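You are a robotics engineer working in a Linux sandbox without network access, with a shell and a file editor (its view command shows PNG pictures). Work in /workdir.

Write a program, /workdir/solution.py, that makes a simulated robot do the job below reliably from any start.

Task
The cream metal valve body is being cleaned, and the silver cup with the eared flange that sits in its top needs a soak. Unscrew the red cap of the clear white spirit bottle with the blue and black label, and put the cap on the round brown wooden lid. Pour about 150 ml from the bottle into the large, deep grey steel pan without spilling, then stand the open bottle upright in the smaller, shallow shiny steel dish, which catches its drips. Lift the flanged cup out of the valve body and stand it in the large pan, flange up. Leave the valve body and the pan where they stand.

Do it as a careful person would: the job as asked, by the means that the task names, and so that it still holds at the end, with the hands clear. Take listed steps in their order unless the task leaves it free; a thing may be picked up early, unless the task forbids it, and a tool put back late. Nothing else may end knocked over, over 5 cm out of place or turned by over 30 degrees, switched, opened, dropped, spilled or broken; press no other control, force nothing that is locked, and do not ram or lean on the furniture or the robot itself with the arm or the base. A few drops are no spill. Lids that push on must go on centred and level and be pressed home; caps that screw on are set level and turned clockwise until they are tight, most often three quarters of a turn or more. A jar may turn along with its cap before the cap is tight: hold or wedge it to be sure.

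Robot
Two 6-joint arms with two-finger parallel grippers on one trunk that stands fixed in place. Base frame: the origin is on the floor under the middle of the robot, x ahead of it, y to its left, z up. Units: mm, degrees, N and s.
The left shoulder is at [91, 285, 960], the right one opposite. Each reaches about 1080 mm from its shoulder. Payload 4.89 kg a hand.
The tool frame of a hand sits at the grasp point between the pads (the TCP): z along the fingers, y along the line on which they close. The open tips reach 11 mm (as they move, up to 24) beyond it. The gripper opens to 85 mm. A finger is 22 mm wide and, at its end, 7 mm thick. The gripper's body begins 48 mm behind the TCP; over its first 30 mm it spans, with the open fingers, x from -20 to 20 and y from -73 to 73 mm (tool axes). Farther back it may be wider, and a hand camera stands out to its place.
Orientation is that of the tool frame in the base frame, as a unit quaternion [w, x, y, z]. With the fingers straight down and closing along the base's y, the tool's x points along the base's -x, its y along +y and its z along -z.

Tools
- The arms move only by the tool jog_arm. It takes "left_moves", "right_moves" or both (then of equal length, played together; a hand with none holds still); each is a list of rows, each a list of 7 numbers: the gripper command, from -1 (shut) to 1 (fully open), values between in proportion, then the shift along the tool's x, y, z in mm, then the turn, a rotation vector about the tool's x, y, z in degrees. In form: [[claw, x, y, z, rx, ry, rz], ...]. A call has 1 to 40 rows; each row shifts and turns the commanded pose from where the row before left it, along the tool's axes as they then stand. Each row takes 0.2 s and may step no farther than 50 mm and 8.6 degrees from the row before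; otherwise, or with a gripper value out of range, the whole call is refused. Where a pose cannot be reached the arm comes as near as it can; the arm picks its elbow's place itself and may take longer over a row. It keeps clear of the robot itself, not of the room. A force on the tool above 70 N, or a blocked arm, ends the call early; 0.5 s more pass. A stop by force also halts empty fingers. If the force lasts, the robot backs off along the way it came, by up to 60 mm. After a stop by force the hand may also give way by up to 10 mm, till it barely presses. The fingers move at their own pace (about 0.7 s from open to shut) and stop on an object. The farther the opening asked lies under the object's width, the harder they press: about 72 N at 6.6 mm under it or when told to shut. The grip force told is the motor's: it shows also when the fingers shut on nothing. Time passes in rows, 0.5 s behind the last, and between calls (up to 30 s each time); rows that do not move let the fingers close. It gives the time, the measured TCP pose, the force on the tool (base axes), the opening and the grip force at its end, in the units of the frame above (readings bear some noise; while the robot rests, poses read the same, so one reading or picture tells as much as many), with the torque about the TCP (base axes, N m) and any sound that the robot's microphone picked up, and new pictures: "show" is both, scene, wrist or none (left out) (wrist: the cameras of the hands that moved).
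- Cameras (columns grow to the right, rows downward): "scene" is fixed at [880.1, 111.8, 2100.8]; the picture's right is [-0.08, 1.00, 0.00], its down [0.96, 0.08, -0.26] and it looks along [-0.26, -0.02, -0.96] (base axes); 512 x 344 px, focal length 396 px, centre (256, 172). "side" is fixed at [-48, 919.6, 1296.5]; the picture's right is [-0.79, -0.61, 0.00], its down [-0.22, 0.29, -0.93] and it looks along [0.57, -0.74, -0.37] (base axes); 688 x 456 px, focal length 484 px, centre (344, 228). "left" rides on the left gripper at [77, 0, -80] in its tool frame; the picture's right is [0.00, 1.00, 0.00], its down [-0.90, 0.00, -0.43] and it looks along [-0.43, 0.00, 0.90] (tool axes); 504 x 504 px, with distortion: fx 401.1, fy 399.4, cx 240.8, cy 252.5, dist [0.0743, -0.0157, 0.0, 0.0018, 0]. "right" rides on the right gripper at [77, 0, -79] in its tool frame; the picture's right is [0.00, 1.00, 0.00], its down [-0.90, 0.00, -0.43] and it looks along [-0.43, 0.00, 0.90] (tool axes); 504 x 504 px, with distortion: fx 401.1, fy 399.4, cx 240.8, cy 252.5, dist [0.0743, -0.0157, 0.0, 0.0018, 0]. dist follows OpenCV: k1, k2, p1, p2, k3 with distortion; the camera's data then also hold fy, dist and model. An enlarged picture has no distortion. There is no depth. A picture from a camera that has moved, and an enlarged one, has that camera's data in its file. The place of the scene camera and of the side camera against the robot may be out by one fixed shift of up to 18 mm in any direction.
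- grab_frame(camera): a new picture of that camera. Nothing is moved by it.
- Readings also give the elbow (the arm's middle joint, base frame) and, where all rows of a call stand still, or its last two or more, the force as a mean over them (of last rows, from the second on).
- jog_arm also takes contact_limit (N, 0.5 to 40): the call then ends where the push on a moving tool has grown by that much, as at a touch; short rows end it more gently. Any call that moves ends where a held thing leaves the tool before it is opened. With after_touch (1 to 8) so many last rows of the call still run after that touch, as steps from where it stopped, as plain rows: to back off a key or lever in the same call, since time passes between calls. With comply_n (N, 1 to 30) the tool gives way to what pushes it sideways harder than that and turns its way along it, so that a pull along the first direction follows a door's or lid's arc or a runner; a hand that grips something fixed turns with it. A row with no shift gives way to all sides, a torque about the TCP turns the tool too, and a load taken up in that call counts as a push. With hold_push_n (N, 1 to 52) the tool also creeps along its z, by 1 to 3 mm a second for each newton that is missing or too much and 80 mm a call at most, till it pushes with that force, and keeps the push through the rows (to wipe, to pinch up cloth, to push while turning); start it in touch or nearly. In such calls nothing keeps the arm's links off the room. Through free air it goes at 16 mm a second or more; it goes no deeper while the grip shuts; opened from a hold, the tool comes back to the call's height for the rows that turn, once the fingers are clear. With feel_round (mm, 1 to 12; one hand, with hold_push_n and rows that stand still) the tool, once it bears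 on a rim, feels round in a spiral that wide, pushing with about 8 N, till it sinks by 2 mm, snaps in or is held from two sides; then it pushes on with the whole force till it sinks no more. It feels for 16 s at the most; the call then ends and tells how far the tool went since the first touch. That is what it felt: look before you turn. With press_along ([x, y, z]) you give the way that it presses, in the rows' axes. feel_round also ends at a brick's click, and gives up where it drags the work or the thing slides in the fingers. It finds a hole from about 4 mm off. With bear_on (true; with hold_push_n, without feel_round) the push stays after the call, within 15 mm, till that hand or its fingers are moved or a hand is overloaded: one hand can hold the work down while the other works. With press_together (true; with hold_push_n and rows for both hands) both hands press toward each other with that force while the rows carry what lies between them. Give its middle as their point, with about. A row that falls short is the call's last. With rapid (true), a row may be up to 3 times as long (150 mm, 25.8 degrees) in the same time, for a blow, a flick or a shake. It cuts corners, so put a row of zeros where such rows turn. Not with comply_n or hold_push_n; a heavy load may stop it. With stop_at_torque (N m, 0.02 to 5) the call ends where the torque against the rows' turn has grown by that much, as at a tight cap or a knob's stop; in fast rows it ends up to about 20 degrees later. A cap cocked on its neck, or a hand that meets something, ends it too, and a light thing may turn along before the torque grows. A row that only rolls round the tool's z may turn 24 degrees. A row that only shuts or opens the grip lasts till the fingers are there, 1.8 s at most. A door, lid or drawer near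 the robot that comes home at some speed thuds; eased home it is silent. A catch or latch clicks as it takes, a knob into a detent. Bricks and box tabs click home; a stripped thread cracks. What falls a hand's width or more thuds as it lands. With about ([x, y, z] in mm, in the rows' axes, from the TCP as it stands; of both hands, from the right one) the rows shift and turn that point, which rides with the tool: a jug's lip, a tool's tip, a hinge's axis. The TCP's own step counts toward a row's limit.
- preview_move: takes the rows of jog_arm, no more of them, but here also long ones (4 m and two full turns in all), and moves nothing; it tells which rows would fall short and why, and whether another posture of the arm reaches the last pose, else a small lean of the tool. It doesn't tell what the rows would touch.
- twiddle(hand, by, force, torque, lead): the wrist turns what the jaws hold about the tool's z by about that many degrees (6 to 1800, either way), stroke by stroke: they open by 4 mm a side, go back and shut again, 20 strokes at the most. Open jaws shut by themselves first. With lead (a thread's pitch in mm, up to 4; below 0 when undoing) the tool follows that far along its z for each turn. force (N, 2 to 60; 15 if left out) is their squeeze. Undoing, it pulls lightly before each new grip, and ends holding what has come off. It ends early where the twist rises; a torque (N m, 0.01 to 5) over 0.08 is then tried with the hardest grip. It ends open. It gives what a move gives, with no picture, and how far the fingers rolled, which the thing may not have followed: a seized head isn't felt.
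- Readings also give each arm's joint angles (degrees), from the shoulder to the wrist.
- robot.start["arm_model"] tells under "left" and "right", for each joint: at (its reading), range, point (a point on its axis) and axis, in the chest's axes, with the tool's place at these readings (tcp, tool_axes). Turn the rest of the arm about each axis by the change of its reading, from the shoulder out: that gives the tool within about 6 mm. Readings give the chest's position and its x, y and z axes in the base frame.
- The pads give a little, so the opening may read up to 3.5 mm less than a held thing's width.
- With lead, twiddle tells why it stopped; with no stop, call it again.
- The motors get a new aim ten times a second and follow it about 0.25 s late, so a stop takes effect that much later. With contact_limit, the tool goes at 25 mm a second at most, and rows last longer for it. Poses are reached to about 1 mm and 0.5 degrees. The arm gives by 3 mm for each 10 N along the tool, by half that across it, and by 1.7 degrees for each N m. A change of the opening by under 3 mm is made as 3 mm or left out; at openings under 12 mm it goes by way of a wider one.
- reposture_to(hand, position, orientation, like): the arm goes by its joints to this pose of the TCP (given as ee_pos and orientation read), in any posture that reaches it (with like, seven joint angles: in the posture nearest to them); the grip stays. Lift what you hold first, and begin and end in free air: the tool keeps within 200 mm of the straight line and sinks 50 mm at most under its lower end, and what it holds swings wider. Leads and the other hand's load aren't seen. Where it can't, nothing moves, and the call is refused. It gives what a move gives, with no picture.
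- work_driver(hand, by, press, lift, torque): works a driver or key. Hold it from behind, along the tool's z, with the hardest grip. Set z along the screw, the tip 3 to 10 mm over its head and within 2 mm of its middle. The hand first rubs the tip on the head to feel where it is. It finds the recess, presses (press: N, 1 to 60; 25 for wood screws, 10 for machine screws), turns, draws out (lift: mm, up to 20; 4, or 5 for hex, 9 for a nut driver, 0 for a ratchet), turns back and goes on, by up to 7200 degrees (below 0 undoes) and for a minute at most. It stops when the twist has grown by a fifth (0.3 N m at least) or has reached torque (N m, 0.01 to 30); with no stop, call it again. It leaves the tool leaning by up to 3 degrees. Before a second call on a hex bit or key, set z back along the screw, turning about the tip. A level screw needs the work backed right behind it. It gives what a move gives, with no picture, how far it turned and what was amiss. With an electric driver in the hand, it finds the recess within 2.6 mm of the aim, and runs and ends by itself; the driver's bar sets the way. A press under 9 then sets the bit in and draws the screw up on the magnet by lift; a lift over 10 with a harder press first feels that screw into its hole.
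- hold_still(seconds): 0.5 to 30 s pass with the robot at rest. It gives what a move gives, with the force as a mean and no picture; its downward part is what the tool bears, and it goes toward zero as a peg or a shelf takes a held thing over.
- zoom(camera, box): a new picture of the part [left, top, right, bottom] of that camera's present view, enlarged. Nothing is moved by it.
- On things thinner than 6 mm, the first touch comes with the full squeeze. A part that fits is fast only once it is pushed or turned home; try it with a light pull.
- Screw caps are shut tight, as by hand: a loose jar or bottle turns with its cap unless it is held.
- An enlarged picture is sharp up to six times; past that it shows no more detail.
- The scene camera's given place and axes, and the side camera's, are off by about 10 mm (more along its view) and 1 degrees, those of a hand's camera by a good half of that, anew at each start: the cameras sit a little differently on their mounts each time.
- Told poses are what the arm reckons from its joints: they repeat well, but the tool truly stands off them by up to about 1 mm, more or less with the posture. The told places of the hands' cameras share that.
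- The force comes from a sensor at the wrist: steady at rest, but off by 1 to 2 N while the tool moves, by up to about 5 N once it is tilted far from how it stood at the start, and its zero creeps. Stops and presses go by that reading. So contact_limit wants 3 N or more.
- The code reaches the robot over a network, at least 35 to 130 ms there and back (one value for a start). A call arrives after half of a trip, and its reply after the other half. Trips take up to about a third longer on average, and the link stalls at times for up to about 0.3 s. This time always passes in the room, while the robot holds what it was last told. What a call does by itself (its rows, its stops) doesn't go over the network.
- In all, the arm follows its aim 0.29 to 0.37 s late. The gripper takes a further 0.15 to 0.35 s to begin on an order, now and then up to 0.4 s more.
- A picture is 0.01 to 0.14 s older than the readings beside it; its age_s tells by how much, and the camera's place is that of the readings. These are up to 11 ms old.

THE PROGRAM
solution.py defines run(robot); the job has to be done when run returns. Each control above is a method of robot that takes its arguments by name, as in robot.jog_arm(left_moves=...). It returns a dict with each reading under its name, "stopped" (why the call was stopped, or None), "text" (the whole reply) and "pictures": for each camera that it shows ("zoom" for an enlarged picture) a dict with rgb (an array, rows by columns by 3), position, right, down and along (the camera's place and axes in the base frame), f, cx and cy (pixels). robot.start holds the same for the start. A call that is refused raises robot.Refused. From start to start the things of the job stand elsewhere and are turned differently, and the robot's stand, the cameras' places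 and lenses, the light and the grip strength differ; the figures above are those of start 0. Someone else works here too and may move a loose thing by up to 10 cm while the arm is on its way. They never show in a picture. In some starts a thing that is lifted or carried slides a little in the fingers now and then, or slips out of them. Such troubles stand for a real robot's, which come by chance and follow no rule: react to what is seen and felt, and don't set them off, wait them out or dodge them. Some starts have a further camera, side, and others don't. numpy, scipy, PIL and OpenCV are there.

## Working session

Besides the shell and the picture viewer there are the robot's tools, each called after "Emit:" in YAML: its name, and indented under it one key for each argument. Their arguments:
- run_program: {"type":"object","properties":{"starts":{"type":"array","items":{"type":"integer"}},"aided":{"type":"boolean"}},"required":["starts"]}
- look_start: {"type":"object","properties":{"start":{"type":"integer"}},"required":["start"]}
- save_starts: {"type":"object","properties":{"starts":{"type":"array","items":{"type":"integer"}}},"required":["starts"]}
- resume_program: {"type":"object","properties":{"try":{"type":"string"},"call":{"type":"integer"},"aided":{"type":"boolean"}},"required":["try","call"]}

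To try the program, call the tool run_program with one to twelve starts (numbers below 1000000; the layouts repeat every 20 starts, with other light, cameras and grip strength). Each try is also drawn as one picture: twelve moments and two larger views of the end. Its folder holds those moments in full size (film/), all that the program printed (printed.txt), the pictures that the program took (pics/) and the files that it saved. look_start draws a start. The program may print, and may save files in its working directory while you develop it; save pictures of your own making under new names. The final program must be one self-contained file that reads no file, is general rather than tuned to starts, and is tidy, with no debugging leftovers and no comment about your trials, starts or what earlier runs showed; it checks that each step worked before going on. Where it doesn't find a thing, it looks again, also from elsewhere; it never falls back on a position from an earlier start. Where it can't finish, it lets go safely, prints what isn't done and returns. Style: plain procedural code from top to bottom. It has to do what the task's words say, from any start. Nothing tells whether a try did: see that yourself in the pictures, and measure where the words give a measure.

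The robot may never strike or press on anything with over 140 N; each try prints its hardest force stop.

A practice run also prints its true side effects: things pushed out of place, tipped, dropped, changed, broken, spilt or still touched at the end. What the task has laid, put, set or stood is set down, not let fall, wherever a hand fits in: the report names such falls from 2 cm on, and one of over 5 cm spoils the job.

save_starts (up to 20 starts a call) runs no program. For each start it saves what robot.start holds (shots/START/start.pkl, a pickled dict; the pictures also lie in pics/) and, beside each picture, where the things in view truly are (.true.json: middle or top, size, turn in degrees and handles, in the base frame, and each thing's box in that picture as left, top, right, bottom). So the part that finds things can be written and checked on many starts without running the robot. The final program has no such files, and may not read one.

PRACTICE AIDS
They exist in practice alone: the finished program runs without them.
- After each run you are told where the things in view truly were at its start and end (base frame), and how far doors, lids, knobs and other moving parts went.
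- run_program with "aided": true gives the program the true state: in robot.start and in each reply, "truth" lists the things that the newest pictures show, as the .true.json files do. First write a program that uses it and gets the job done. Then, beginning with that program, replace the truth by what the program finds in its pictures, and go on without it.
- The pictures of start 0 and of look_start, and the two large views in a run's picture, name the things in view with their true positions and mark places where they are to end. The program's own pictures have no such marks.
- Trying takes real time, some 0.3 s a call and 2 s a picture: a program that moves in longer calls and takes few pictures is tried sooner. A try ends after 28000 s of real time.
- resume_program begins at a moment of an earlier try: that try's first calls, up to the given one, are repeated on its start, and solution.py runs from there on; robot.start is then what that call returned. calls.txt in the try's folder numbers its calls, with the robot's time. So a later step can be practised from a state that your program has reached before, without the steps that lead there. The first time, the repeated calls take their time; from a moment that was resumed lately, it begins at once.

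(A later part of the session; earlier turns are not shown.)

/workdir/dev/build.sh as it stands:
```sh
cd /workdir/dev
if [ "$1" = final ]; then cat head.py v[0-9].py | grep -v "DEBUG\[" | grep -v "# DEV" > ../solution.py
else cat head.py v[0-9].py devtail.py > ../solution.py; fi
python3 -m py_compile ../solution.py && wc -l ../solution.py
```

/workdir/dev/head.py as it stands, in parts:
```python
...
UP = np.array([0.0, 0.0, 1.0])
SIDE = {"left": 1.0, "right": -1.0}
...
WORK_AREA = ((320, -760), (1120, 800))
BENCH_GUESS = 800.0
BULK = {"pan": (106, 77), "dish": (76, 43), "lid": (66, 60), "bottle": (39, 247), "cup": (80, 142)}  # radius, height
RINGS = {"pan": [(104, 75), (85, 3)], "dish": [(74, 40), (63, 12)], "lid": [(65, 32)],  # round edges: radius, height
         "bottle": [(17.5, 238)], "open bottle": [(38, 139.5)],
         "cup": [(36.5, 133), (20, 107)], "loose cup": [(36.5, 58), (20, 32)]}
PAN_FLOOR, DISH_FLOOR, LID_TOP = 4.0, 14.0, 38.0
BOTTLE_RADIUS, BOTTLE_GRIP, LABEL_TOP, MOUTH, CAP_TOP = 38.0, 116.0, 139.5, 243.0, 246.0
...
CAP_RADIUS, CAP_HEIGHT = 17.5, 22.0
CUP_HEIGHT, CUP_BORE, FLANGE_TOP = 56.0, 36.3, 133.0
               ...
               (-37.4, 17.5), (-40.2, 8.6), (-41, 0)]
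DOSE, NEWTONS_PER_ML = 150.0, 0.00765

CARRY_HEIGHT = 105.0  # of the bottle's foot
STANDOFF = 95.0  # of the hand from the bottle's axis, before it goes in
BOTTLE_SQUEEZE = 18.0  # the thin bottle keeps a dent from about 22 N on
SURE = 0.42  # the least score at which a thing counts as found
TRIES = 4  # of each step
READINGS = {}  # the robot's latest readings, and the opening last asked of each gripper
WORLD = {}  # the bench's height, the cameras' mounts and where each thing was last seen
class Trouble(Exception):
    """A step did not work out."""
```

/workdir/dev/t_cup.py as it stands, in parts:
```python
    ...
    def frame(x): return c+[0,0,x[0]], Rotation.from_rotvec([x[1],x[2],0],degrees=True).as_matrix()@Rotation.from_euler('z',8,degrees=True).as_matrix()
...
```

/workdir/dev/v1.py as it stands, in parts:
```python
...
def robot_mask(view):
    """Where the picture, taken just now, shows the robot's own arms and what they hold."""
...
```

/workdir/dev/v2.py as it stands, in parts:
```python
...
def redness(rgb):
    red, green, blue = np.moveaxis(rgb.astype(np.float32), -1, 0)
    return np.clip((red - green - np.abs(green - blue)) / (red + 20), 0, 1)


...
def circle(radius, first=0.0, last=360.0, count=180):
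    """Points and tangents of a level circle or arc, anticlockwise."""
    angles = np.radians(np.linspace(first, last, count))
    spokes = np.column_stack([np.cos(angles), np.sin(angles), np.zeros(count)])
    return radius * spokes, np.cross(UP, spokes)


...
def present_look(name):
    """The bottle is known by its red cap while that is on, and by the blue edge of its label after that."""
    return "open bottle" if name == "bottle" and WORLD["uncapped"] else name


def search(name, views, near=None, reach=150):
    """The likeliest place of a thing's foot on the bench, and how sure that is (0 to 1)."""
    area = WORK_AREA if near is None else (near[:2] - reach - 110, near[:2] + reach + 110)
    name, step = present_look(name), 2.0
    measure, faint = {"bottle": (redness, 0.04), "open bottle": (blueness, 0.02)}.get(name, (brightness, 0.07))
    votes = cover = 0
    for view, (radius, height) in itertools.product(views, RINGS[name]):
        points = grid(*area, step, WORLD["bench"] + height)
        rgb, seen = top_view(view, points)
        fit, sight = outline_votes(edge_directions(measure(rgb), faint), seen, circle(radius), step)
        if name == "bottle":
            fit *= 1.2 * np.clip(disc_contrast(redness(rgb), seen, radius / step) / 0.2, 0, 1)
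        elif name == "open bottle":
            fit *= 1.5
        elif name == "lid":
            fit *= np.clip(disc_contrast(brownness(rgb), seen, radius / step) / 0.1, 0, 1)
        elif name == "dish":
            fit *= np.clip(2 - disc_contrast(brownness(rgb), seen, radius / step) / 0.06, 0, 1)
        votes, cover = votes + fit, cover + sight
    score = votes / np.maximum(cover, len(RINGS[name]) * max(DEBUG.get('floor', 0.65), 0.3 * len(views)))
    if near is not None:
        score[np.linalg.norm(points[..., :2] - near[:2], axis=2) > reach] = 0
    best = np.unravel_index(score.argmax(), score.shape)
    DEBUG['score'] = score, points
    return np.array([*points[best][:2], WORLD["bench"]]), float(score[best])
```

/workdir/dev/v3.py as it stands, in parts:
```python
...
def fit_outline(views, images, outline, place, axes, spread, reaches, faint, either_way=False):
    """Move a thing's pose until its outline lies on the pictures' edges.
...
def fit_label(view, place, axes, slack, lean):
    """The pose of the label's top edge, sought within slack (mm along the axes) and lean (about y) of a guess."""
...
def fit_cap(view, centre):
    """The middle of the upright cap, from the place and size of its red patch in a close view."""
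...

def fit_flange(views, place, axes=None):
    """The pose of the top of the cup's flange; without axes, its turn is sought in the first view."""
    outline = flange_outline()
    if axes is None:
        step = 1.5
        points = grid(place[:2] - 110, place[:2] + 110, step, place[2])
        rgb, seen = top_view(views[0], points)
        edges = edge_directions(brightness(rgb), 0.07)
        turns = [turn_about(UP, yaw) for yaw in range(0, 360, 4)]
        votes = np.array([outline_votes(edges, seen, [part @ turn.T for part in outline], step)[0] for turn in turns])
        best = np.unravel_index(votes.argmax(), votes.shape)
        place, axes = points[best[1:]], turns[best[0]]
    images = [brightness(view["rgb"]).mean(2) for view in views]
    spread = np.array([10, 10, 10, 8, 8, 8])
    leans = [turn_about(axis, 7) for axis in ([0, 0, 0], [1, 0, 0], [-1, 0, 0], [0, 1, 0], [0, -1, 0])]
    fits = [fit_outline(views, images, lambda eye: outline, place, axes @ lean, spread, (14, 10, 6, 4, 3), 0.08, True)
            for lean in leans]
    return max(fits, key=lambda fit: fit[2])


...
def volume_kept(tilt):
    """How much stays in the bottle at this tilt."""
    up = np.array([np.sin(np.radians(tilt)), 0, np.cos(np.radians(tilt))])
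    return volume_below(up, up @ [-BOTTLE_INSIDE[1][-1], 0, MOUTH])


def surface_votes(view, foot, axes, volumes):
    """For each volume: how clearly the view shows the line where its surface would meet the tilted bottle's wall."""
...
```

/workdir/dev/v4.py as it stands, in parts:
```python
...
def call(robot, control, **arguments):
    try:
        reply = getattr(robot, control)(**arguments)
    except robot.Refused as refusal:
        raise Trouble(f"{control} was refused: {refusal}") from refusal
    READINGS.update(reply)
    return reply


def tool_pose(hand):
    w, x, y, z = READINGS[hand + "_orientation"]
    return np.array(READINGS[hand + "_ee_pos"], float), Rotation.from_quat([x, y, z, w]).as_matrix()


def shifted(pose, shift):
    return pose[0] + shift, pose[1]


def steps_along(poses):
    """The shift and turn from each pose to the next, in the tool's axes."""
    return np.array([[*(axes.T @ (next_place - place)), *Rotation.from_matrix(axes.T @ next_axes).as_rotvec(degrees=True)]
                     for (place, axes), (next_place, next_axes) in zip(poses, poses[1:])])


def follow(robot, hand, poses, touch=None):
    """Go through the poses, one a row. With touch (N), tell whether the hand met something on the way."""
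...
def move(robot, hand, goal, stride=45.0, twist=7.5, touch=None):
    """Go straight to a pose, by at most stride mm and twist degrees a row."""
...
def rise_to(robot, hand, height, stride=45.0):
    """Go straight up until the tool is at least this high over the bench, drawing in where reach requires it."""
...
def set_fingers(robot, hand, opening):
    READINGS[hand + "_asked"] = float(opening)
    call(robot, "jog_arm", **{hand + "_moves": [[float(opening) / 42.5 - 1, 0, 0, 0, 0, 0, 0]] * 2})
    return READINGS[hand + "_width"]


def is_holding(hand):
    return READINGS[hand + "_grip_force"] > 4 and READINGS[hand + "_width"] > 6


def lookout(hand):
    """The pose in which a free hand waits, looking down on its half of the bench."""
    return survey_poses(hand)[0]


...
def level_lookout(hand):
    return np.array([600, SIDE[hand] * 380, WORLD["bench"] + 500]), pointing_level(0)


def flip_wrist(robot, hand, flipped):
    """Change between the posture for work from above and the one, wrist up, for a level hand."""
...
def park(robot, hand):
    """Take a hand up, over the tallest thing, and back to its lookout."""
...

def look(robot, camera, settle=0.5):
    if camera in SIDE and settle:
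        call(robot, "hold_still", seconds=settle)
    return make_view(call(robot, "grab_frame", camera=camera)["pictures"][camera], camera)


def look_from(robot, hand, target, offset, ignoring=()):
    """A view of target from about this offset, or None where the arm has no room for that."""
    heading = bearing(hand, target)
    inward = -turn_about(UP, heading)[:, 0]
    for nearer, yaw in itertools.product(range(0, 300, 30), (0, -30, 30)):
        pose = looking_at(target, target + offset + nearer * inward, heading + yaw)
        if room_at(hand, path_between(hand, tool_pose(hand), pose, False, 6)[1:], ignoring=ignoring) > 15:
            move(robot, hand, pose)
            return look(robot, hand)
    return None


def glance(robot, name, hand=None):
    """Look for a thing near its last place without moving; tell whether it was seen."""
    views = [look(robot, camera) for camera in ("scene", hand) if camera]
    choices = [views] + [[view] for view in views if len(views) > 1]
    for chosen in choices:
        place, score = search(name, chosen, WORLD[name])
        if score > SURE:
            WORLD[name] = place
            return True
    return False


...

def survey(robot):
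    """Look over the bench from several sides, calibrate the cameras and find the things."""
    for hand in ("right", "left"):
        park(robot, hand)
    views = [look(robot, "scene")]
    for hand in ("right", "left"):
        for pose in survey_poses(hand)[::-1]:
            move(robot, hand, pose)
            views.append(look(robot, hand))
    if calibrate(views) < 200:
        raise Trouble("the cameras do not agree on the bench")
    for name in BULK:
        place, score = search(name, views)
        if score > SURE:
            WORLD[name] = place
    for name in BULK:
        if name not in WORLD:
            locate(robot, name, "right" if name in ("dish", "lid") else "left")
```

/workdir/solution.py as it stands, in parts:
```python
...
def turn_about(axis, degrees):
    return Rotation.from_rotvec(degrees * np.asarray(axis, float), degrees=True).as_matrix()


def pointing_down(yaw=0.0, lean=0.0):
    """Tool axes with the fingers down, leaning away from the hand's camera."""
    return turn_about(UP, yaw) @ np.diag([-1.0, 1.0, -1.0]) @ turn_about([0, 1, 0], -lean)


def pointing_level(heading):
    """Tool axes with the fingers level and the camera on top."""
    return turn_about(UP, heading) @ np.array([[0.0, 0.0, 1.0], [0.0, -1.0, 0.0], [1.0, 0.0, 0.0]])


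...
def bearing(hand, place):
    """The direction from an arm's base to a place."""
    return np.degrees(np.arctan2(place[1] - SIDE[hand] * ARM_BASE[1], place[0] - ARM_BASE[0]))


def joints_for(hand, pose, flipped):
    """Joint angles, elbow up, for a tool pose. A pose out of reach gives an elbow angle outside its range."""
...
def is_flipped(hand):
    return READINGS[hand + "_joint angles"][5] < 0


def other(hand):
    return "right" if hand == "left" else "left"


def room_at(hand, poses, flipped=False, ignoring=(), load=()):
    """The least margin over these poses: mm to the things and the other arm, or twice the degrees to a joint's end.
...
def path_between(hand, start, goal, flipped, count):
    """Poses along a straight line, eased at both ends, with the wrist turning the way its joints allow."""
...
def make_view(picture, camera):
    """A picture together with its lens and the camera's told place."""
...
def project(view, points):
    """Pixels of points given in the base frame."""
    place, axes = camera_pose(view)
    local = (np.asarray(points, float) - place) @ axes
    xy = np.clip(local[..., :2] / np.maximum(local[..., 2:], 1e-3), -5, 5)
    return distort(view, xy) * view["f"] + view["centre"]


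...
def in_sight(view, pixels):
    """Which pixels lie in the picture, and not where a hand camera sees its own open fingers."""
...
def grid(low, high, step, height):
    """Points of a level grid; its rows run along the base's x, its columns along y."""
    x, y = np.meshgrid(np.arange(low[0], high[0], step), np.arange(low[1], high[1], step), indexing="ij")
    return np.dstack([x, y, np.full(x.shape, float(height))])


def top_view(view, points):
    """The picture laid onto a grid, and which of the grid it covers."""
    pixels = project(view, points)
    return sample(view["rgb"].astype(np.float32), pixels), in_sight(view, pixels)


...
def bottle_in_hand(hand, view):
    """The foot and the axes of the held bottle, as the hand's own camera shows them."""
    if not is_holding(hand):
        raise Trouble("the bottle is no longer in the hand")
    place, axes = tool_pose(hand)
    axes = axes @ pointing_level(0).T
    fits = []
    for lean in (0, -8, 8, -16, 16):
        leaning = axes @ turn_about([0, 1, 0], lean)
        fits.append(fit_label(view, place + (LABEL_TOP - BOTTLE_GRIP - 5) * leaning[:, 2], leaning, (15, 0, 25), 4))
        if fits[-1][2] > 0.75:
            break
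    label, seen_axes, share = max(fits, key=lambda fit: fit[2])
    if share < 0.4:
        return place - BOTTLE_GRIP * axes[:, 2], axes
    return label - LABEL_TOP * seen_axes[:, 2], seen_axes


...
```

View /tmp/m.png

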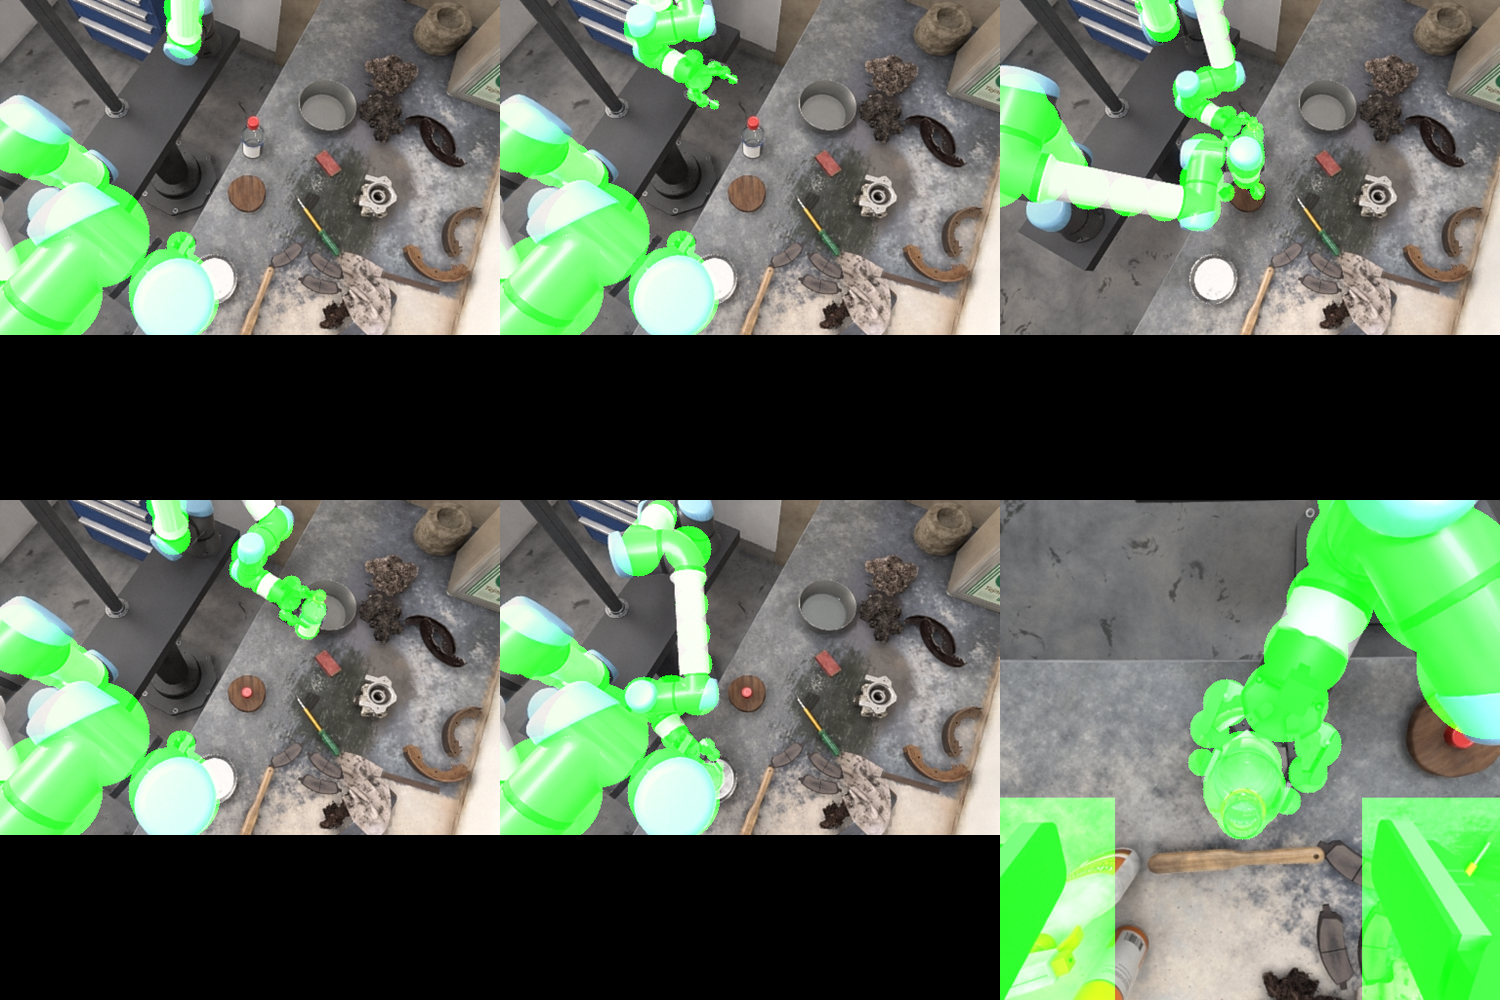

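```bash
cd /workdir/dev && sed -i "s/max(DEBUG.get('floor', 0.65), 0.3/max(0.6, 0.3/" v2.py && python3 - <<'E'
def sub(f,a,b,n=1):
    s=open(f).read(); assert s.count(a)>=1,(f,a); open(f,'w').write(s.replace(a,b,n))
def cut(f,a,b,new=''):
    s=open(f).read(); i=s.index(a); j=s.index(b,i) if b else len(s); open(f,'w').write(s[:i]+new+s[j:])
cut('v4.py','def tool_pose','def steps_along')
cut('v4.py','def is_holding','def lookout')
sub('v4.py','''    READINGS.update(reply)
    return reply
''','''    READINGS.update(reply)
    for hand in SIDE:
        if hand + "_moves" in arguments or arguments.get("hand") == hand:
            READINGS[hand + "_moved at"] = reply["t"]
    return reply
''')
cut('v4.py','def look(','def look_from','''def look(robot, camera, settle=0.5):
    """A new view from a camera, once its hand has been at rest for settle seconds."""
    if READINGS["t"] < READINGS.get(camera + "_moved at", -np.inf) + settle:
        call(robot, "hold_still", seconds=settle)
    view = make_view(call(robot, "grab_frame", camera=camera)["pictures"][camera], camera)
    return {**view, "robot": robot_mask(view)}


''')
cut('v4.py','def glance','def survey(robot)','''def sight(name, views, near=None):
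    """Note a thing's place if the views, together or the last alone, show it; tell whether they do."""
    for chosen in (views, views[-1:]):
        place, score = search(name, chosen, near)
        if score > SURE:
            WORLD[name] = place
            return True
    return False


def locate(robot, name, hand):
    """Bring a thing's place up to date, looking from more and more places with the given hand if need be."""
    park(robot, hand)
    views = [look(robot, "scene"), look(robot, hand)]
    if name in WORLD and sight(name, views, WORLD[name]):
        return
    targets = [WORLD[name] if name in WORLD else search(name, views)[0]] * 2
    targets += [np.array([650, SIDE[hand] * y, WORLD["bench"]]) for y in (400, 0, -300)]
    for target, aside in zip(targets, (150, 0, 0, 100, 300)):
        view = look_from(robot, hand, target, np.array([-80, SIDE[hand] * aside, 560]))
        if view:
            views.append(view)
            if sight(name, views):
                park(robot, hand)
                return
    park(robot, hand)
    raise Trouble(f"the {name} is not to be seen")


def is_in_view(name, views):
    """Whether a thing, if it is where it was last seen, would show in one of the views."""
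    radius, height = RINGS[present_look(name)][0]
    rim = WORLD[name] + circle(radius)[0][None] + height * UP
    return any(in_sight(view, project(view, rim)).mean() > 0.45 for view in views)


def has_moved(name, views):
    """Whether the views show a thing away from its last place, or that place empty."""
    before = WORLD[name]
    if sight(name, views, before):
        return np.linalg.norm(WORLD[name] - before) > 12
    return is_in_view(name, views) and np.linalg.norm(search(name, views, before)[0] - before) > 12


''')
sub('v4.py','''        place, score = search(name, views)
        if score > SURE:
            WORLD[name] = place
    for name in BULK:
''','''        sight(name, views)
    for name in BULK:
''')
sub('v3.py','def fit_flange','''def red_patches(view, height):
    """The middle, the sides and the direction of the first side of each red patch of about the cap's size."""
    points = grid(*WORK_AREA, 1.5, height)
    rgb, seen = top_view(view, points)
    red = (redness(cv2.GaussianBlur(rgb, None, 1)) > 0.3) & seen
    patches = []
    for contour in cv2.findContours(red.astype(np.uint8), cv2.RETR_EXTERNAL, cv2.CHAIN_APPROX_NONE)[0]:
        column, row, width, length = cv2.boundingRect(contour)
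        whole = seen[max(row - 2, 0):row + length + 2, max(column - 2, 0):column + width + 2].all()
        middle, sides, yaw = cv2.minAreaRect(points[contour[:, 0, 1], contour[:, 0, 0], :2].astype(np.float32))
        if whole and min(sides) > 16 and 28 < max(sides) < 56 and 1.5 ** 2 * cv2.contourArea(contour) > 400:
            patches.append((np.array([*middle, height]), sides, yaw))
    return patches


def fit_flange''')
sub('v3.py','''    leans = [turn_about(axis, 7) for axis in ([0, 0, 0], [1, 0, 0], [-1, 0, 0], [0, 1, 0], [0, -1, 0])]
    fits = [fit_outline(views, images, lambda eye: outline, place, axes @ lean, spread, (14, 10, 6, 4, 3), 0.08, True)
            for lean in leans]
    return max(fits, key=lambda fit: fit[2])
''','''    fits = []
    for lean, way in [(0, 0), *itertools.product((7, 18), range(0, 360, 90)), *itertools.product([18], range(45, 360, 90))]:
        if lean > 7 and max(fit[2] for fit in fits) > 0.7:
            break
        leaning = axes @ turn_about(turn_about(UP, way)[:, 0], lean)
        fits.append(fit_outline(views, images, lambda eye: outline, place, leaning, spread, (14, 10, 6, 4, 3), 0.08, True))
    return max(fits, key=lambda fit: fit[2])
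''')
E
cat > v5.py <<'E'
# ---------------------------------------------------------------- handling the bottle

def heading_of(hand):
    fingers = tool_pose(hand)[1][:, 2]
    return np.degrees(np.arctan2(fingers[1], fingers[0]))


def bottle_grip(foot, heading, back=0.0):
    """The level tool pose on, or back from, a bottle that stands at foot."""
    axes = pointing_level(heading)
    return foot + BOTTLE_GRIP * UP - back * axes[:, 2], axes


def carrying_pose(place, heading):
    return bottle_grip(np.array([*place[:2], WORLD["bench"] + CARRY_HEIGHT]), heading)


def sight_bottle(robot, hand, slack):
    """Note where the bottle stands before a level hand; tell whether it was seen there, upright."""
    label, _, share = fit_label(look(robot, hand), WORLD["bottle"] + LABEL_TOP * UP,
                                turn_about(UP, heading_of(hand)), (slack, slack, 0), 0.01)
    seen = share > 0.6 and abs(label[2] - LABEL_TOP - WORLD["bottle"][2]) < 8
    if seen:
        WORLD["bottle"] = np.array([*label[:2], WORLD["bottle"][2]])
    return seen


def bottle_in_hand(hand, view):
    """The foot and the axes of the held bottle, as the hand's own camera shows them."""
    if not is_holding(hand):
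        raise Trouble("the bottle is no longer in the hand")
    place, axes = tool_pose(hand)
    axes = axes @ pointing_level(0).T
    fits = []
    for lean in (0, -8, 8, -16, 16):
        leaning = axes @ turn_about([0, 1, 0], lean)
        fits.append(fit_label(view, place + (LABEL_TOP - BOTTLE_GRIP - 5) * leaning[:, 2], leaning, (15, 0, 25), 4))
        if fits[-1][2] > 0.75:
            break
    label, seen_axes, share = max(fits, key=lambda fit: fit[2])
    if share < 0.4:  # the label has slid down out of the picture
        return place - (BOTTLE_GRIP + 25) * axes[:, 2], axes
    return label - LABEL_TOP * seen_axes[:, 2], seen_axes


def has_slid(hand, foot, axes):
    place, tool_axes = tool_pose(hand)
    return abs((place - foot) @ axes[:, 2] - BOTTLE_GRIP) > 15 or axes[:, 2] @ tool_axes[:, 0] < np.cos(np.radians(8))


def squeeze_bottle(robot, hand, force):
    """Shut on the bottle with about this force, coming up to it from a lighter grip."""
    opening = 70.5
    set_fingers(robot, hand, opening)
    for _ in range(3):
        felt = READINGS[hand + "_grip_force"]
        if felt > force - 2:
            break
        opening -= min((force - felt) / max(felt, 1) * (BOTTLE_FIRST_TOUCH - opening), 2.8)
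        set_fingers(robot, hand, opening + 6)  # the gripper leaves out changes of under 3 mm
        set_fingers(robot, hand, opening)
    if READINGS[hand + "_grip_force"] < 10:
        set_fingers(robot, hand, 85)
        raise Trouble("the fingers found no bottle")


def back_off(robot, hand):
    """Open a level hand and draw it straight back from the bottle."""
    if READINGS[hand + "_asked"] < 85:
        set_fingers(robot, hand, 85)
    pose, forward = tool_pose(hand), pointing_level(heading_of(hand))[:, 2]
    if np.linalg.norm((WORLD["bottle"] - pose[0])[:2]) < STANDOFF - 15:
        move(robot, hand, shifted(pose, ((WORLD["bottle"] - pose[0]) @ forward - STANDOFF) * forward), 15)


def take_bottle(robot, hand):
    """Grip the standing bottle round its label, unless the hand has it already."""
    if is_holding(hand):
        return
    WORLD["bottle"] = np.array([*WORLD["bottle"][:2], WORLD["bench"]])
    park(robot, other(hand))
    if is_flipped(hand):
        back_off(robot, hand)
        rise_to(robot, hand, 330)
        move(robot, hand, level_lookout(hand))
    else:
        flip_wrist(robot, hand, True)
    locate(robot, "bottle", other(hand))

    def hovering(heading):
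        place, axes = bottle_grip(WORLD["bottle"] + 215 * UP, heading, STANDOFF + 20)
        return place, axes @ turn_about([0, 1, 0], -22)

    def merit(heading):
        poses = [hovering(heading)] + [bottle_grip(WORLD["bottle"], heading, back) for back in (STANDOFF + 20, 58, 0)]
        return min(room_at(hand, poses, True, ["bottle"]), 35) - 0.05 * abs(heading + SIDE[hand] * 25)

    heading = max(range(-90, 91, 5), key=merit)
    if merit(heading) < -3:
        raise Trouble("there is no room to take the bottle")
    move(robot, hand, hovering(heading))
    if has_moved("bottle", [look(robot, hand)]):
        raise Trouble("the bottle has been moved")
    move(robot, hand, bottle_grip(WORLD["bottle"], heading, STANDOFF + 20), 30)
    for slack, back in ((35, 85), (15, 58), (12, 0)):
        if not sight_bottle(robot, hand, slack):
            raise Trouble("the bottle does not stand before the hand")
        move(robot, hand, bottle_grip(WORLD["bottle"], heading, back), 15)
    if not sight_bottle(robot, hand, 5):
        raise Trouble("the bottle is not between the fingers")
    squeeze_bottle(robot, hand, BOTTLE_SQUEEZE)
    WORLD["bottle's spot"] = WORLD["bottle"]


def carry_bottle(robot, hand, pose, stride=22.0):
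    try:
        move(robot, hand, pose, stride, 4.0)
    finally:
        WORLD["bottle"] = tool_pose(hand)[0] - BOTTLE_GRIP * UP


def lift_bottle(robot, hand):
    """Have the bottle upright in the hand at carrying height; where it has slid, stand it down and grip it anew."""
    for _ in range(3):
        take_bottle(robot, hand)
        goal = carrying_pose(tool_pose(hand)[0], heading_of(hand))
        if tool_pose(hand)[0][2] < goal[0][2] - 10:
            carry_bottle(robot, hand, goal, 10)
        if not has_slid(hand, *bottle_in_hand(hand, look(robot, hand))):
            return
        put_bottle_back(robot, hand)
    raise Trouble("the bottle keeps sliding in the fingers")


def best_heading(hand, foot):
    """The heading with which the hand can best carry the bottle to foot and leave it there, and its margin."""
    def room(heading):
        poses = path_between(hand, tool_pose(hand), carrying_pose(foot, heading), True, 6)
        poses += [bottle_grip(foot, heading), bottle_grip(foot, heading, STANDOFF)]
        return room_at(hand, poses, True, ["bottle", "dish"])

    heading = max(range(-100, 101, 5), key=lambda h: min(room(h), 35) - 0.03 * abs(h - heading_of(hand)))
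    return heading, room(heading)


def stand_bottle(robot, hand, foot):
    """Lower the bottle, which is held over foot, until it stands there, and let go of it."""
    place, axes = tool_pose(hand)
    held_foot, held_axes = bottle_in_hand(hand, look(robot, hand))
    doubt = 35 if has_slid(hand, held_foot, held_axes) else 9
    lean = np.degrees(np.arcsin(np.cross(held_axes[:, 2], UP) @ axes[:, 1]))
    if abs(lean) > 3.5:
        righting = turn_about(axes[:, 1], np.clip(lean, -10, 10))
        standing = foot + righting @ (place - held_foot), righting @ axes
    else:
        standing = foot + (place - held_foot) * UP, axes
    carry_bottle(robot, hand, shifted(standing, 45 * UP), 12)
    touched = move(robot, hand, shifted(standing, -doubt * UP), 2, touch=4)
    if not touched or tool_pose(hand)[0][2] > standing[0][2] + doubt:
        carry_bottle(robot, hand, (place, axes), 10)
        raise Trouble("the bottle did not come to rest at the height expected")
    WORLD["bottle"] = foot
    back_off(robot, hand)
    if not sight_bottle(robot, hand, 25):
        raise Trouble("the bottle does not stand where it was put")


def put_bottle_back(robot, hand):
    spot = WORLD["bottle's spot"]
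    carry_bottle(robot, hand, shifted(carrying_pose(tool_pose(hand)[0], heading_of(hand)), 30 * UP))
    carry_bottle(robot, hand, shifted(carrying_pose(spot, best_heading(hand, spot)[0]), 30 * UP))
    stand_bottle(robot, hand, spot)


def carry_bottle_aside(robot):
    """Make room for the right hand."""
    lift_bottle(robot, "left")
    carry_bottle(robot, "left", carrying_pose([560, 400], 0))


# ---------------------------------------------------------------- the cap

def cap_grip(middle, yaw):
    """The tool pose on a cap, with the fingertips just short of its lower edge."""
    return middle + (CAP_HEIGHT / 2 + 4) * UP, pointing_down(yaw)


def cap_on_bottle(robot):
    """Bring the right hand over the bottle that the left holds; gives the middle of the cap, if it is on there."""
    def over_cap():
        return cap_grip(WORLD["bottle"] + (CAP_TOP - CAP_HEIGHT / 2 + 55) * UP, bearing("right", WORLD["bottle"]) - 70)

    if READINGS["right_asked"] < 85:
        set_fingers(robot, "right", 85)
        move(robot, "right", shifted(tool_pose("right"), 30 * UP), 15)
    park(robot, "right")
    take_bottle(robot, "left")
    if joints_for("right", over_cap(), False)[3] < 20:
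        lift_bottle(robot, "left")
        carry_bottle(robot, "left", carrying_pose([500, 60], -30))
    above = over_cap()
    move(robot, "right", shifted(above, 50 * UP - 120 * turn_about(UP, bearing("right", above[0]))[:, 0]))
    move(robot, "right", above)
    foot, axes = bottle_in_hand("left", look(robot, "left"))
    expected = foot + (CAP_TOP - CAP_HEIGHT / 2) * axes[:, 2]
    middle, share = fit_cap(look(robot, "right"), expected)
    return middle if share > 0.5 and np.linalg.norm(middle - expected) < 20 else None


def unscrew_cap(robot):
    """Hold the bottle with the left hand, and unscrew and lift its cap with the right."""
    if WORLD["uncapped"] and is_holding("right"):
        return
    middle = cap_on_bottle(robot)
    if middle is None and WORLD["uncapped"]:
        fetch_cap(robot)
        return
    if middle is None:
        raise Trouble("the cap is not to be seen on the bottle")
    set_fingers(robot, "right", 52)
    if move(robot, "right", (cap_grip(middle, 0)[0], tool_pose("right")[1]), 10, touch=8):
        raise Trouble("the fingers met something on their way to the cap")
    for _ in range(3):
        call(robot, "twiddle", hand="right", by=-720, force=30, torque=2.5, lead=-3)
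        if is_holding("right"):
            READINGS["right_asked"], WORLD["uncapped"] = CAP_SQUEEZED, True
            move(robot, "right", shifted(tool_pose("right"), 40 * UP), 8)
            return
        READINGS["right_asked"] = READINGS["right_width"]
        if WORLD["bottle"][2] < WORLD["bench"] + 10:
            squeeze_bottle(robot, "left", BOTTLE_SQUEEZE + 4)
    raise Trouble("the cap does not come off")


def fetch_cap(robot):
    """Find the cap where it has fallen and pick it up."""
    park(robot, "right")
    carry_bottle_aside(robot)
    height = WORLD["bench"] + CAP_HEIGHT / 2
    patches = red_patches(look(robot, "scene"), height)
    spot = WORLD["bottle's spot"]
    places = sorted((patch[0] for patch in patches), key=lambda place: np.linalg.norm(place - spot))[:3]
    for place in places + [spot, WORLD["lid"], WORLD["dish"], (spot + WORLD["cup"]) / 2]:
        for distance in (480, 280):
            view = look_from(robot, "right", place, distance * UP)
            patches = red_patches(view, height) if view else []
            if not patches:
                break
            place, sides, yaw = min(patches, key=lambda patch: np.linalg.norm(patch[0] - place))
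        else:
            break
    else:
        raise Trouble("the cap is not to be found")
    on_its_side = min(sides) < 0.8 * max(sides)
    yaws = yaw + 90 * (sides[0] > sides[1]) + np.arange(0, 360, 180 if on_its_side else 20)
    pose = max((cap_grip(place, yaw) for yaw in yaws), key=lambda pose: room_at("right", [pose]))
    move(robot, "right", shifted(pose, 110 * UP))
    set_fingers(robot, "right", 55)
    move(robot, "right", shifted(pose, 50 * UP), 5, touch=5) or move(robot, "right", shifted(pose, -14 * UP), 2, touch=5)
    move(robot, "right", shifted(tool_pose("right"), 7 * UP), 4)
    if not 18 < set_fingers(robot, "right", 0) < 40:
        raise Trouble("the fingers missed the fallen cap")
    READINGS["right_asked"] = READINGS["right_width"] - 2.5
    rise_to(robot, "right", 150, 20)


def put_cap_on_lid(robot):
    """Set the cap down in the middle of the wooden lid."""
    unscrew_cap(robot)
    locate(robot, "lid", "right")

    def resting(yaw):
        return cap_grip(WORLD["lid"] + (LID_TOP + CAP_HEIGHT / 2) * UP, yaw)

    def room(yaw):
        poses = path_between("right", tool_pose("right"), shifted(resting(yaw), 240 * UP), False, 5)
        return room_at("right", poses + [shifted(resting(yaw), rise * UP) for rise in (160, 80, 0)], ignoring=["lid"])

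    def best_yaw():
        straight = bearing("right", WORLD["lid"])
        return max(straight + np.arange(-120, 121, 15), key=lambda yaw: min(room(yaw), 45) - 0.02 * abs(yaw - straight))

    if room(best_yaw()) < 25:
        carry_bottle_aside(robot)
    yaw = best_yaw()
    if room(yaw) < 0:
        raise Trouble("there is no room over the wooden lid")
    move(robot, "right", shifted(resting(yaw), 240 * UP))
    move(robot, "right", shifted(resting(yaw), 60 * UP))
    if has_moved("lid", [look(robot, "scene"), look(robot, "right")]):
        raise Trouble("the wooden lid has been moved")
    move(robot, "right", shifted(resting(yaw), 22 * UP))
    if not move(robot, "right", shifted(resting(yaw), -12 * UP), 1.5, touch=4):
        raise Trouble("the cap did not meet the wooden lid")
    set_fingers(robot, "right", 60)
    move(robot, "right", shifted(resting(yaw), 110 * UP), 25)
    set_fingers(robot, "right", 85)
    patches = red_patches(look(robot, "right"), WORLD["lid"][2] + LID_TOP + CAP_HEIGHT / 2)
    park(robot, "right")
    if not any(np.linalg.norm((patch[0] - WORLD["lid"])[:2]) < 45 for patch in patches):
        raise Trouble("the cap does not lie on the wooden lid")


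E
cat > v6.py <<'E'
# ---------------------------------------------------------------- pouring

def pouring_pose(stance, tilt):
    """The tool pose with the bottle tilted so that it pours into the pan.

    stance is the pan's place, the hand's heading and the way it tilts: 1 to its left, -1 to its right.
    """
    pan, heading, way = stance
    axes = pointing_level(heading)
    height = 148 + (CARRY_HEIGHT + BOTTLE_GRIP - 148) * np.cos(np.radians(tilt))
    return pan + way * 148 * axes[:, 1] + height * UP, turn_about(axes[:, 2], -way * tilt) @ axes


def present_tilt():
    return np.degrees(np.arccos(np.clip(tool_pose("left")[1][2, 0], -1, 1)))


def tilt_bottle(robot, stance, tilt, pace):
    count = int(abs(tilt - present_tilt()) / pace) + 1
    follow(robot, "left", [pouring_pose(stance, part) for part in np.linspace(present_tilt(), tilt, count + 1)[1:]])


def tilt_keeping(volume):
    return brentq(lambda tilt: volume_kept(tilt) - np.clip(volume, 30, volume_kept(56)), 55, 100)


def see_volume(robot, least, most, settle):
    """What the tilted bottle holds by the look of its surface, or None where that does not show clearly."""
    view = look(robot, "left", settle)
    volumes = np.arange(least, most, 2.0)
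    votes = surface_votes(view, *bottle_in_hand("left", view), volumes)
    return volumes[votes.argmax()] if votes.max() > 150 else None


def bear(robot):
    """What the left hand bears, as a volume of spirit. Its zero shifts whenever the arm moves."""
    return -call(robot, "hold_still", seconds=0.5)["left_mean force"][2] / NEWTONS_PER_ML


def pan_has_moved(robot):
    views = [look(robot, "scene")]
    if not is_in_view("pan", views):
        views += filter(None, [look_from(robot, "right", WORLD["pan"], np.array([40, -420, 520]))])
        park(robot, "right")
    return has_moved("pan", views)


def bring_to_pan(robot):
    """Carry the bottle to the side of the pan; gives the stance for pouring."""
    def merit(stance):
        poses = path_between("left", tool_pose("left"), pouring_pose(stance, 0), True, 5)
        poses += [pouring_pose(stance, tilt) for tilt in (45, 90)]
        beyond = max(poses[-1][0][0] - WORLD["pan"][0], 0)
        room = room_at("left", poses, True, ["bottle"], with_bottle=True)
        return min(room, 25) - 0.1 * beyond - 0.02 * abs(stance[1] - heading_of("left"))

    lift_bottle(robot, "left")
    if has_moved("pan", [look(robot, "scene")]):
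        carry_bottle(robot, "left", carrying_pose([450, 0], -45))
        locate(robot, "pan", "right")
    stance = max(itertools.product([WORLD["pan"]], range(-90, 91, 10), (1, -1)), key=merit)
    if merit(stance) < -5:
        raise Trouble("there is no room to pour")
    carry_bottle(robot, "left", pouring_pose(stance, 0))
    return stance


def gauge_bottle(robot, stance):
    """Roughly what the bottle holds, seen at tilts at which nothing runs out of it."""
    for tilt in (62, 68, 55):
        tilt_bottle(robot, stance, tilt, 4)
        volume = see_volume(robot, 150, 760, 1.5)
        if volume is not None:
            return volume
    raise Trouble("the level in the bottle does not show")


def let_run(robot, stance, aim):
    """Tilt the bottle until about aim is left in it.

    The weight tells how fast it empties; the level in the pictures gives that weight its zero.
    """
    tilt = tilt_keeping(aim - 10)
    for _ in range(4):
        tilt_bottle(robot, stance, tilt, 1.5)
        weights, times, zeros = [bear(robot)], [READINGS["t"]], []
        while len(times) < 25:
            weights.append(bear(robot))
            times.append(READINGS["t"])
            seen = see_volume(robot, aim - 50, aim + 130, 0)
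            zeros += [] if seen is None else [seen - weights[-1]]
            flow = -np.polyfit(times[-4:], weights[-4:], 1)[0]
            WORLD["in bottle"] = weights[-1] + np.median(zeros[-5:]) if zeros else volume_kept(tilt) + DRAIN_TIME * flow
            if len(times) > 3 and WORLD["in bottle"] - 0.4 * flow <= aim:
                return
            if len(times) > 6 and flow < 0.8:
                break
        if WORLD["in bottle"] < aim + 6:
            return
        tilt = tilt_keeping(volume_kept(tilt) - (WORLD["in bottle"] - aim) - 8)


def pour(robot):
    """Pour the dose into the pan, going by the level in the bottle before and after, at one and the same tilt."""
    if "fill" in WORLD and WORLD["fill"] - WORLD["in bottle"] > DOSE - 10:
        return
    stance = bring_to_pan(robot)
    try:
        if "fill" not in WORLD:
            WORLD["in bottle"] = gauge_bottle(robot, stance)
            WORLD["gauging tilt"] = tilt_keeping(WORLD["in bottle"] + 70)
        for _ in range(4):
            tilt_bottle(robot, stance, WORLD["gauging tilt"], 3)
            about = WORLD["in bottle"]
            WORLD["in bottle"] = see_volume(robot, about - 60, about + 40, 2.0) or about
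            poured = WORLD.setdefault("fill", WORLD["in bottle"]) - WORLD["in bottle"]
            if poured > DOSE - 10:
                print(f"Poured about {poured:.0f} ml.")
                return
            if pan_has_moved(robot):
                raise Trouble("the pan has been moved")
            let_run(robot, stance, WORLD["fill"] - DOSE)
        raise Trouble("the bottle does not give enough")
    finally:
        tilt_bottle(robot, stance, 0, 4)


def stand_bottle_in_dish(robot):
    """Stand the bottle in the dish; where the left arm cannot reach it, the right one takes over."""
    hand = "right" if is_flipped("right") else "left"
    for _ in range(4):
        lift_bottle(robot, hand)
        heading, room = best_heading(hand, WORLD["dish"] + DISH_FLOOR * UP)
        if room < 0:
            put_bottle_back(robot, hand)
            hand = other(hand)
            continue
        before = WORLD["dish"]
        back = WORLD["bottle's spot"] - before
        carry_bottle(robot, hand, carrying_pose(before + 190 * back / np.linalg.norm(back), heading))
        locate(robot, "dish", other(hand))
        if np.linalg.norm(WORLD["dish"] - before) > 12:
            continue
        carry_bottle(robot, hand, carrying_pose(WORLD["dish"], heading))
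        if not has_moved("dish", [look(robot, "scene"), look(robot, other(hand))]):
            stand_bottle(robot, hand, WORLD["dish"] + DISH_FLOOR * UP)
            park(robot, hand)
            return
    raise Trouble("the bottle could not be brought over the dish")


# ---------------------------------------------------------------- the flanged cup

def sight_flange(robot, guess):
    """The pose of the cup's flange from two close views."""
    side = turn_about(UP, bearing("left", guess))
    views = [look_from(robot, "left", guess, side @ offset) for offset in ([-100, -70, 220], [-130, 60, 200])]
    views = [view for view in views if view]
    if not views:
        raise Trouble("the hand cannot get a close view of the cup")
    place, axes, share = fit_flange(views, guess)
    if share < 0.65:
        raise Trouble("the cup's flange does not show where it was expected")
    return place, axes


def find_flange(robot):
    """The pose of the cup's flange: in the valve body or, if the cup has slipped from the fingers, where it fell."""
    park(robot, "left")
    if WORLD["cup grip"] and not sight("cup", [look(robot, "scene"), look_from(robot, "left", WORLD["cup"], 480 * UP)
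                                               or look(robot, "left")], WORLD["cup"]):
        WORLD.pop("loose cup", None)
        locate(robot, "loose cup", "left")
        return sight_flange(robot, WORLD["loose cup"] + CUP_HEIGHT * UP)
    locate(robot, "cup", "left")
    return sight_flange(robot, WORLD["cup"] + FLANGE_TOP * UP)


def take_cup(robot):
    """Pinch the cup between its bore and an ear and lift it, noting the tool's pose in the flange's frame."""
    if READINGS["left_asked"] < 85:
        set_fingers(robot, "left", 50)
        move(robot, "left", shifted(tool_pose("left"), -50 * tool_pose("left")[1][:, 2]), 15)
        set_fingers(robot, "left", 85)
    place, axes = find_flange(robot)

    def on_cup(grip):
        return place + axes @ grip[0], axes @ grip[1]

    def merit(grip):
        poses = [shifted(on_cup(grip), rise * axes[:, 2]) for rise in (0, 70)]
        from_rim = abs(np.linalg.norm((poses[0][0] - WORLD["pan"])[:2]) - BULK["pan"][0])
        return min(room_at("left", poses, ignoring=["cup", "pan"]), from_rim - 40, 30) - 50 * grip[1][2, 2]

    grips = [(np.array([2.5 - 9 * np.tan(np.radians(lean)) * np.cos(np.radians(yaw)), ear * 47, 4]),
              pointing_down(yaw, lean)) for ear in (1, -1) for yaw in (0, 180) for lean in (8, 14, 20, 26, 32)]
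    grip = max(grips, key=merit)
    pose = on_cup(grip)
    move(robot, "left", shifted(pose, -60 * pose[1][:, 2]))
    now, _, share = fit_flange([look(robot, "left")], place, axes)
    if share < 0.4 or np.linalg.norm(now - place) > 8:
        raise Trouble("the cup is no longer where it was seen")
    set_fingers(robot, "left", 50)
    if move(robot, "left", pose, 5, touch=6):
        raise Trouble("the fingers met something on their way into the cup")
    if not 26 < set_fingers(robot, "left", 0) < 42:
        set_fingers(robot, "left", 50)
        raise Trouble("the fingers did not close on the cup's ear")
    WORLD["cup grip"] = grip
    move(robot, "left", shifted(pose, 20 * axes[:, 2]), 3)
    move(robot, "left", shifted(pose, 70 * axes[:, 2]), 12)


def cup_in_pan(yaw):
    """The tool pose that stands the cup in the pan, a little off its middle so that the outer finger has room."""
    (place, axes), turn = WORLD["cup grip"], turn_about(UP, yaw)
    aside = -10 * place * [1, 1, 0] / np.linalg.norm(place[:2])
    return WORLD["pan"] + (PAN_FLOOR + CUP_HEIGHT) * UP + turn @ (place + aside), turn @ axes


def put_cup_in_pan(robot):
    """Lift the cup out of the valve body and stand it in the pan, flange up."""
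    if is_holding("left"):
        locate(robot, "pan", "left")
    else:
        take_cup(robot)
        rise_to(robot, "left", 195, 15)

    def merit(yaw):
        above = shifted(cup_in_pan(yaw), 140 * UP)
        poses = path_between("left", tool_pose("left"), above, False, 5)[1:] + [cup_in_pan(yaw)]
        turn = np.linalg.norm(steps_along([tool_pose("left"), above])[0, 3:])
        return min(room_at("left", poses, ignoring=["cup", "pan"]), 30) - 0.05 * turn

    standing = cup_in_pan(max(range(-180, 180, 15), key=merit))
    move(robot, "left", shifted(standing, 140 * UP), 25, 4)
    if has_moved("pan", [look(robot, "left"), look(robot, "scene")]):
        raise Trouble("the pan has been moved")
    move(robot, "left", shifted(standing, 90 * UP), 20)
    touched = (move(robot, "left", shifted(standing, 15 * UP), 5, touch=5)
               or move(robot, "left", shifted(standing, -10 * UP), 1.5, touch=4))
    if not touched or tool_pose("left")[0][2] > standing[0][2] + 35:
        raise Trouble("the cup did not come to rest on the pan's floor")
    set_fingers(robot, "left", 48)
    move(robot, "left", shifted(tool_pose("left"), -60 * standing[1][:, 2]), 10)
    set_fingers(robot, "left", 85)
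    rise_to(robot, "left", 200)
    place, axes = sight_flange(robot, WORLD["pan"] + (PAN_FLOOR + CUP_HEIGHT) * UP)
    locate(robot, "pan", "left")
    if np.linalg.norm((place - WORLD["pan"])[:2]) > 45 or axes[2, 2] < 0.97:
        raise Trouble("the cup does not stand level in the pan")


# ---------------------------------------------------------------- the job

def clear_spot():
    """The place on the bench, among the job's things, that is farthest from them all."""
    things = [(WORLD[name][:2], radius) for name, (radius, _) in BULK.items()]
    between = [(WORLD[a][:2] + WORLD[b][:2]) / 2 for a, b in itertools.combinations(("pan", "dish", "lid", "bottle"), 2)]
    spot = max(between, key=lambda spot: min(np.linalg.norm(spot - place) - radius for place, radius in things))
    return np.array([*spot, WORLD["bench"]])


def let_go(robot, hand):
    """Set down on the bench whatever a hand still holds, and take the hand clear."""
    if is_flipped(hand):
        if is_holding(hand) and tool_pose(hand)[0][2] > WORLD["bench"] + BOTTLE_GRIP + 5:
            put_bottle_back(robot, hand)
        back_off(robot, hand)
    elif is_holding(hand):
        rise_to(robot, hand, 330)
        down = clear_spot() + 15 * UP, pointing_down(bearing(hand, clear_spot()))
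        move(robot, hand, shifted(down, 315 * UP))
        move(robot, hand, shifted(down, 110 * UP))
        move(robot, hand, down, 3, touch=5)
        set_fingers(robot, hand, 55)
    park(robot, hand)


def run(robot):
    READINGS.clear()
    READINGS.update(robot.start, left_asked=85.0, right_asked=85.0)
    WORLD.clear()
    WORLD.update({"bench": BENCH_GUESS, "mounts": {}, "uncapped": False, "cup grip": None})
    steps = [(survey, "find the things"), (unscrew_cap, "unscrew the cap"),
             (put_cap_on_lid, "put the cap on the wooden lid"), (pour, "pour 150 ml into the pan"),
             (stand_bottle_in_dish, "stand the bottle in the dish"), (put_cup_in_pan, "stand the cup in the pan")]
    for index, (step, aim) in enumerate(steps):
        for _ in range(TRIES):
            try:
                step(robot)
                break
            except Trouble as trouble:
                print(f"Trying to {aim}: {trouble}.")
        else:
            for hand in ("right", "left"):
                try:
                    let_go(robot, hand)
                except Trouble as trouble:
                    print(f"Trying to free the {hand} hand: {trouble}.")
            print("Not done: " + "; ".join(aim for _, aim in steps[index:]) + ".")
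            return
    print("The job is done.")
E
python3 - <<'E'
def sub(f,a,b,n=1):
    s=open(f).read(); assert s.count(a)>=1,(f,a); open(f,'w').write(s.replace(a,b,n))
sub('head.py','DOSE, NEWTONS_PER_ML = 150.0, 0.00765\n','DOSE, NEWTONS_PER_ML = 150.0, 0.00765\nDRAIN_TIME = 4.5  # s; what has yet to run out at a tilt, divided by the flow\n')
sub('head.py','SURE =','BOTTLE_FIRST_TOUCH = 73.3  # the opening below which the squeeze on the bottle builds up\nCAP_SQUEEZED = 31.5  # the opening at which the cap is carried\nSURE =')
E
sh build.sh; python3 -m pyflakes ../solution.py 2>/dev/null | head
```

```text
1460 ../solution.py
```

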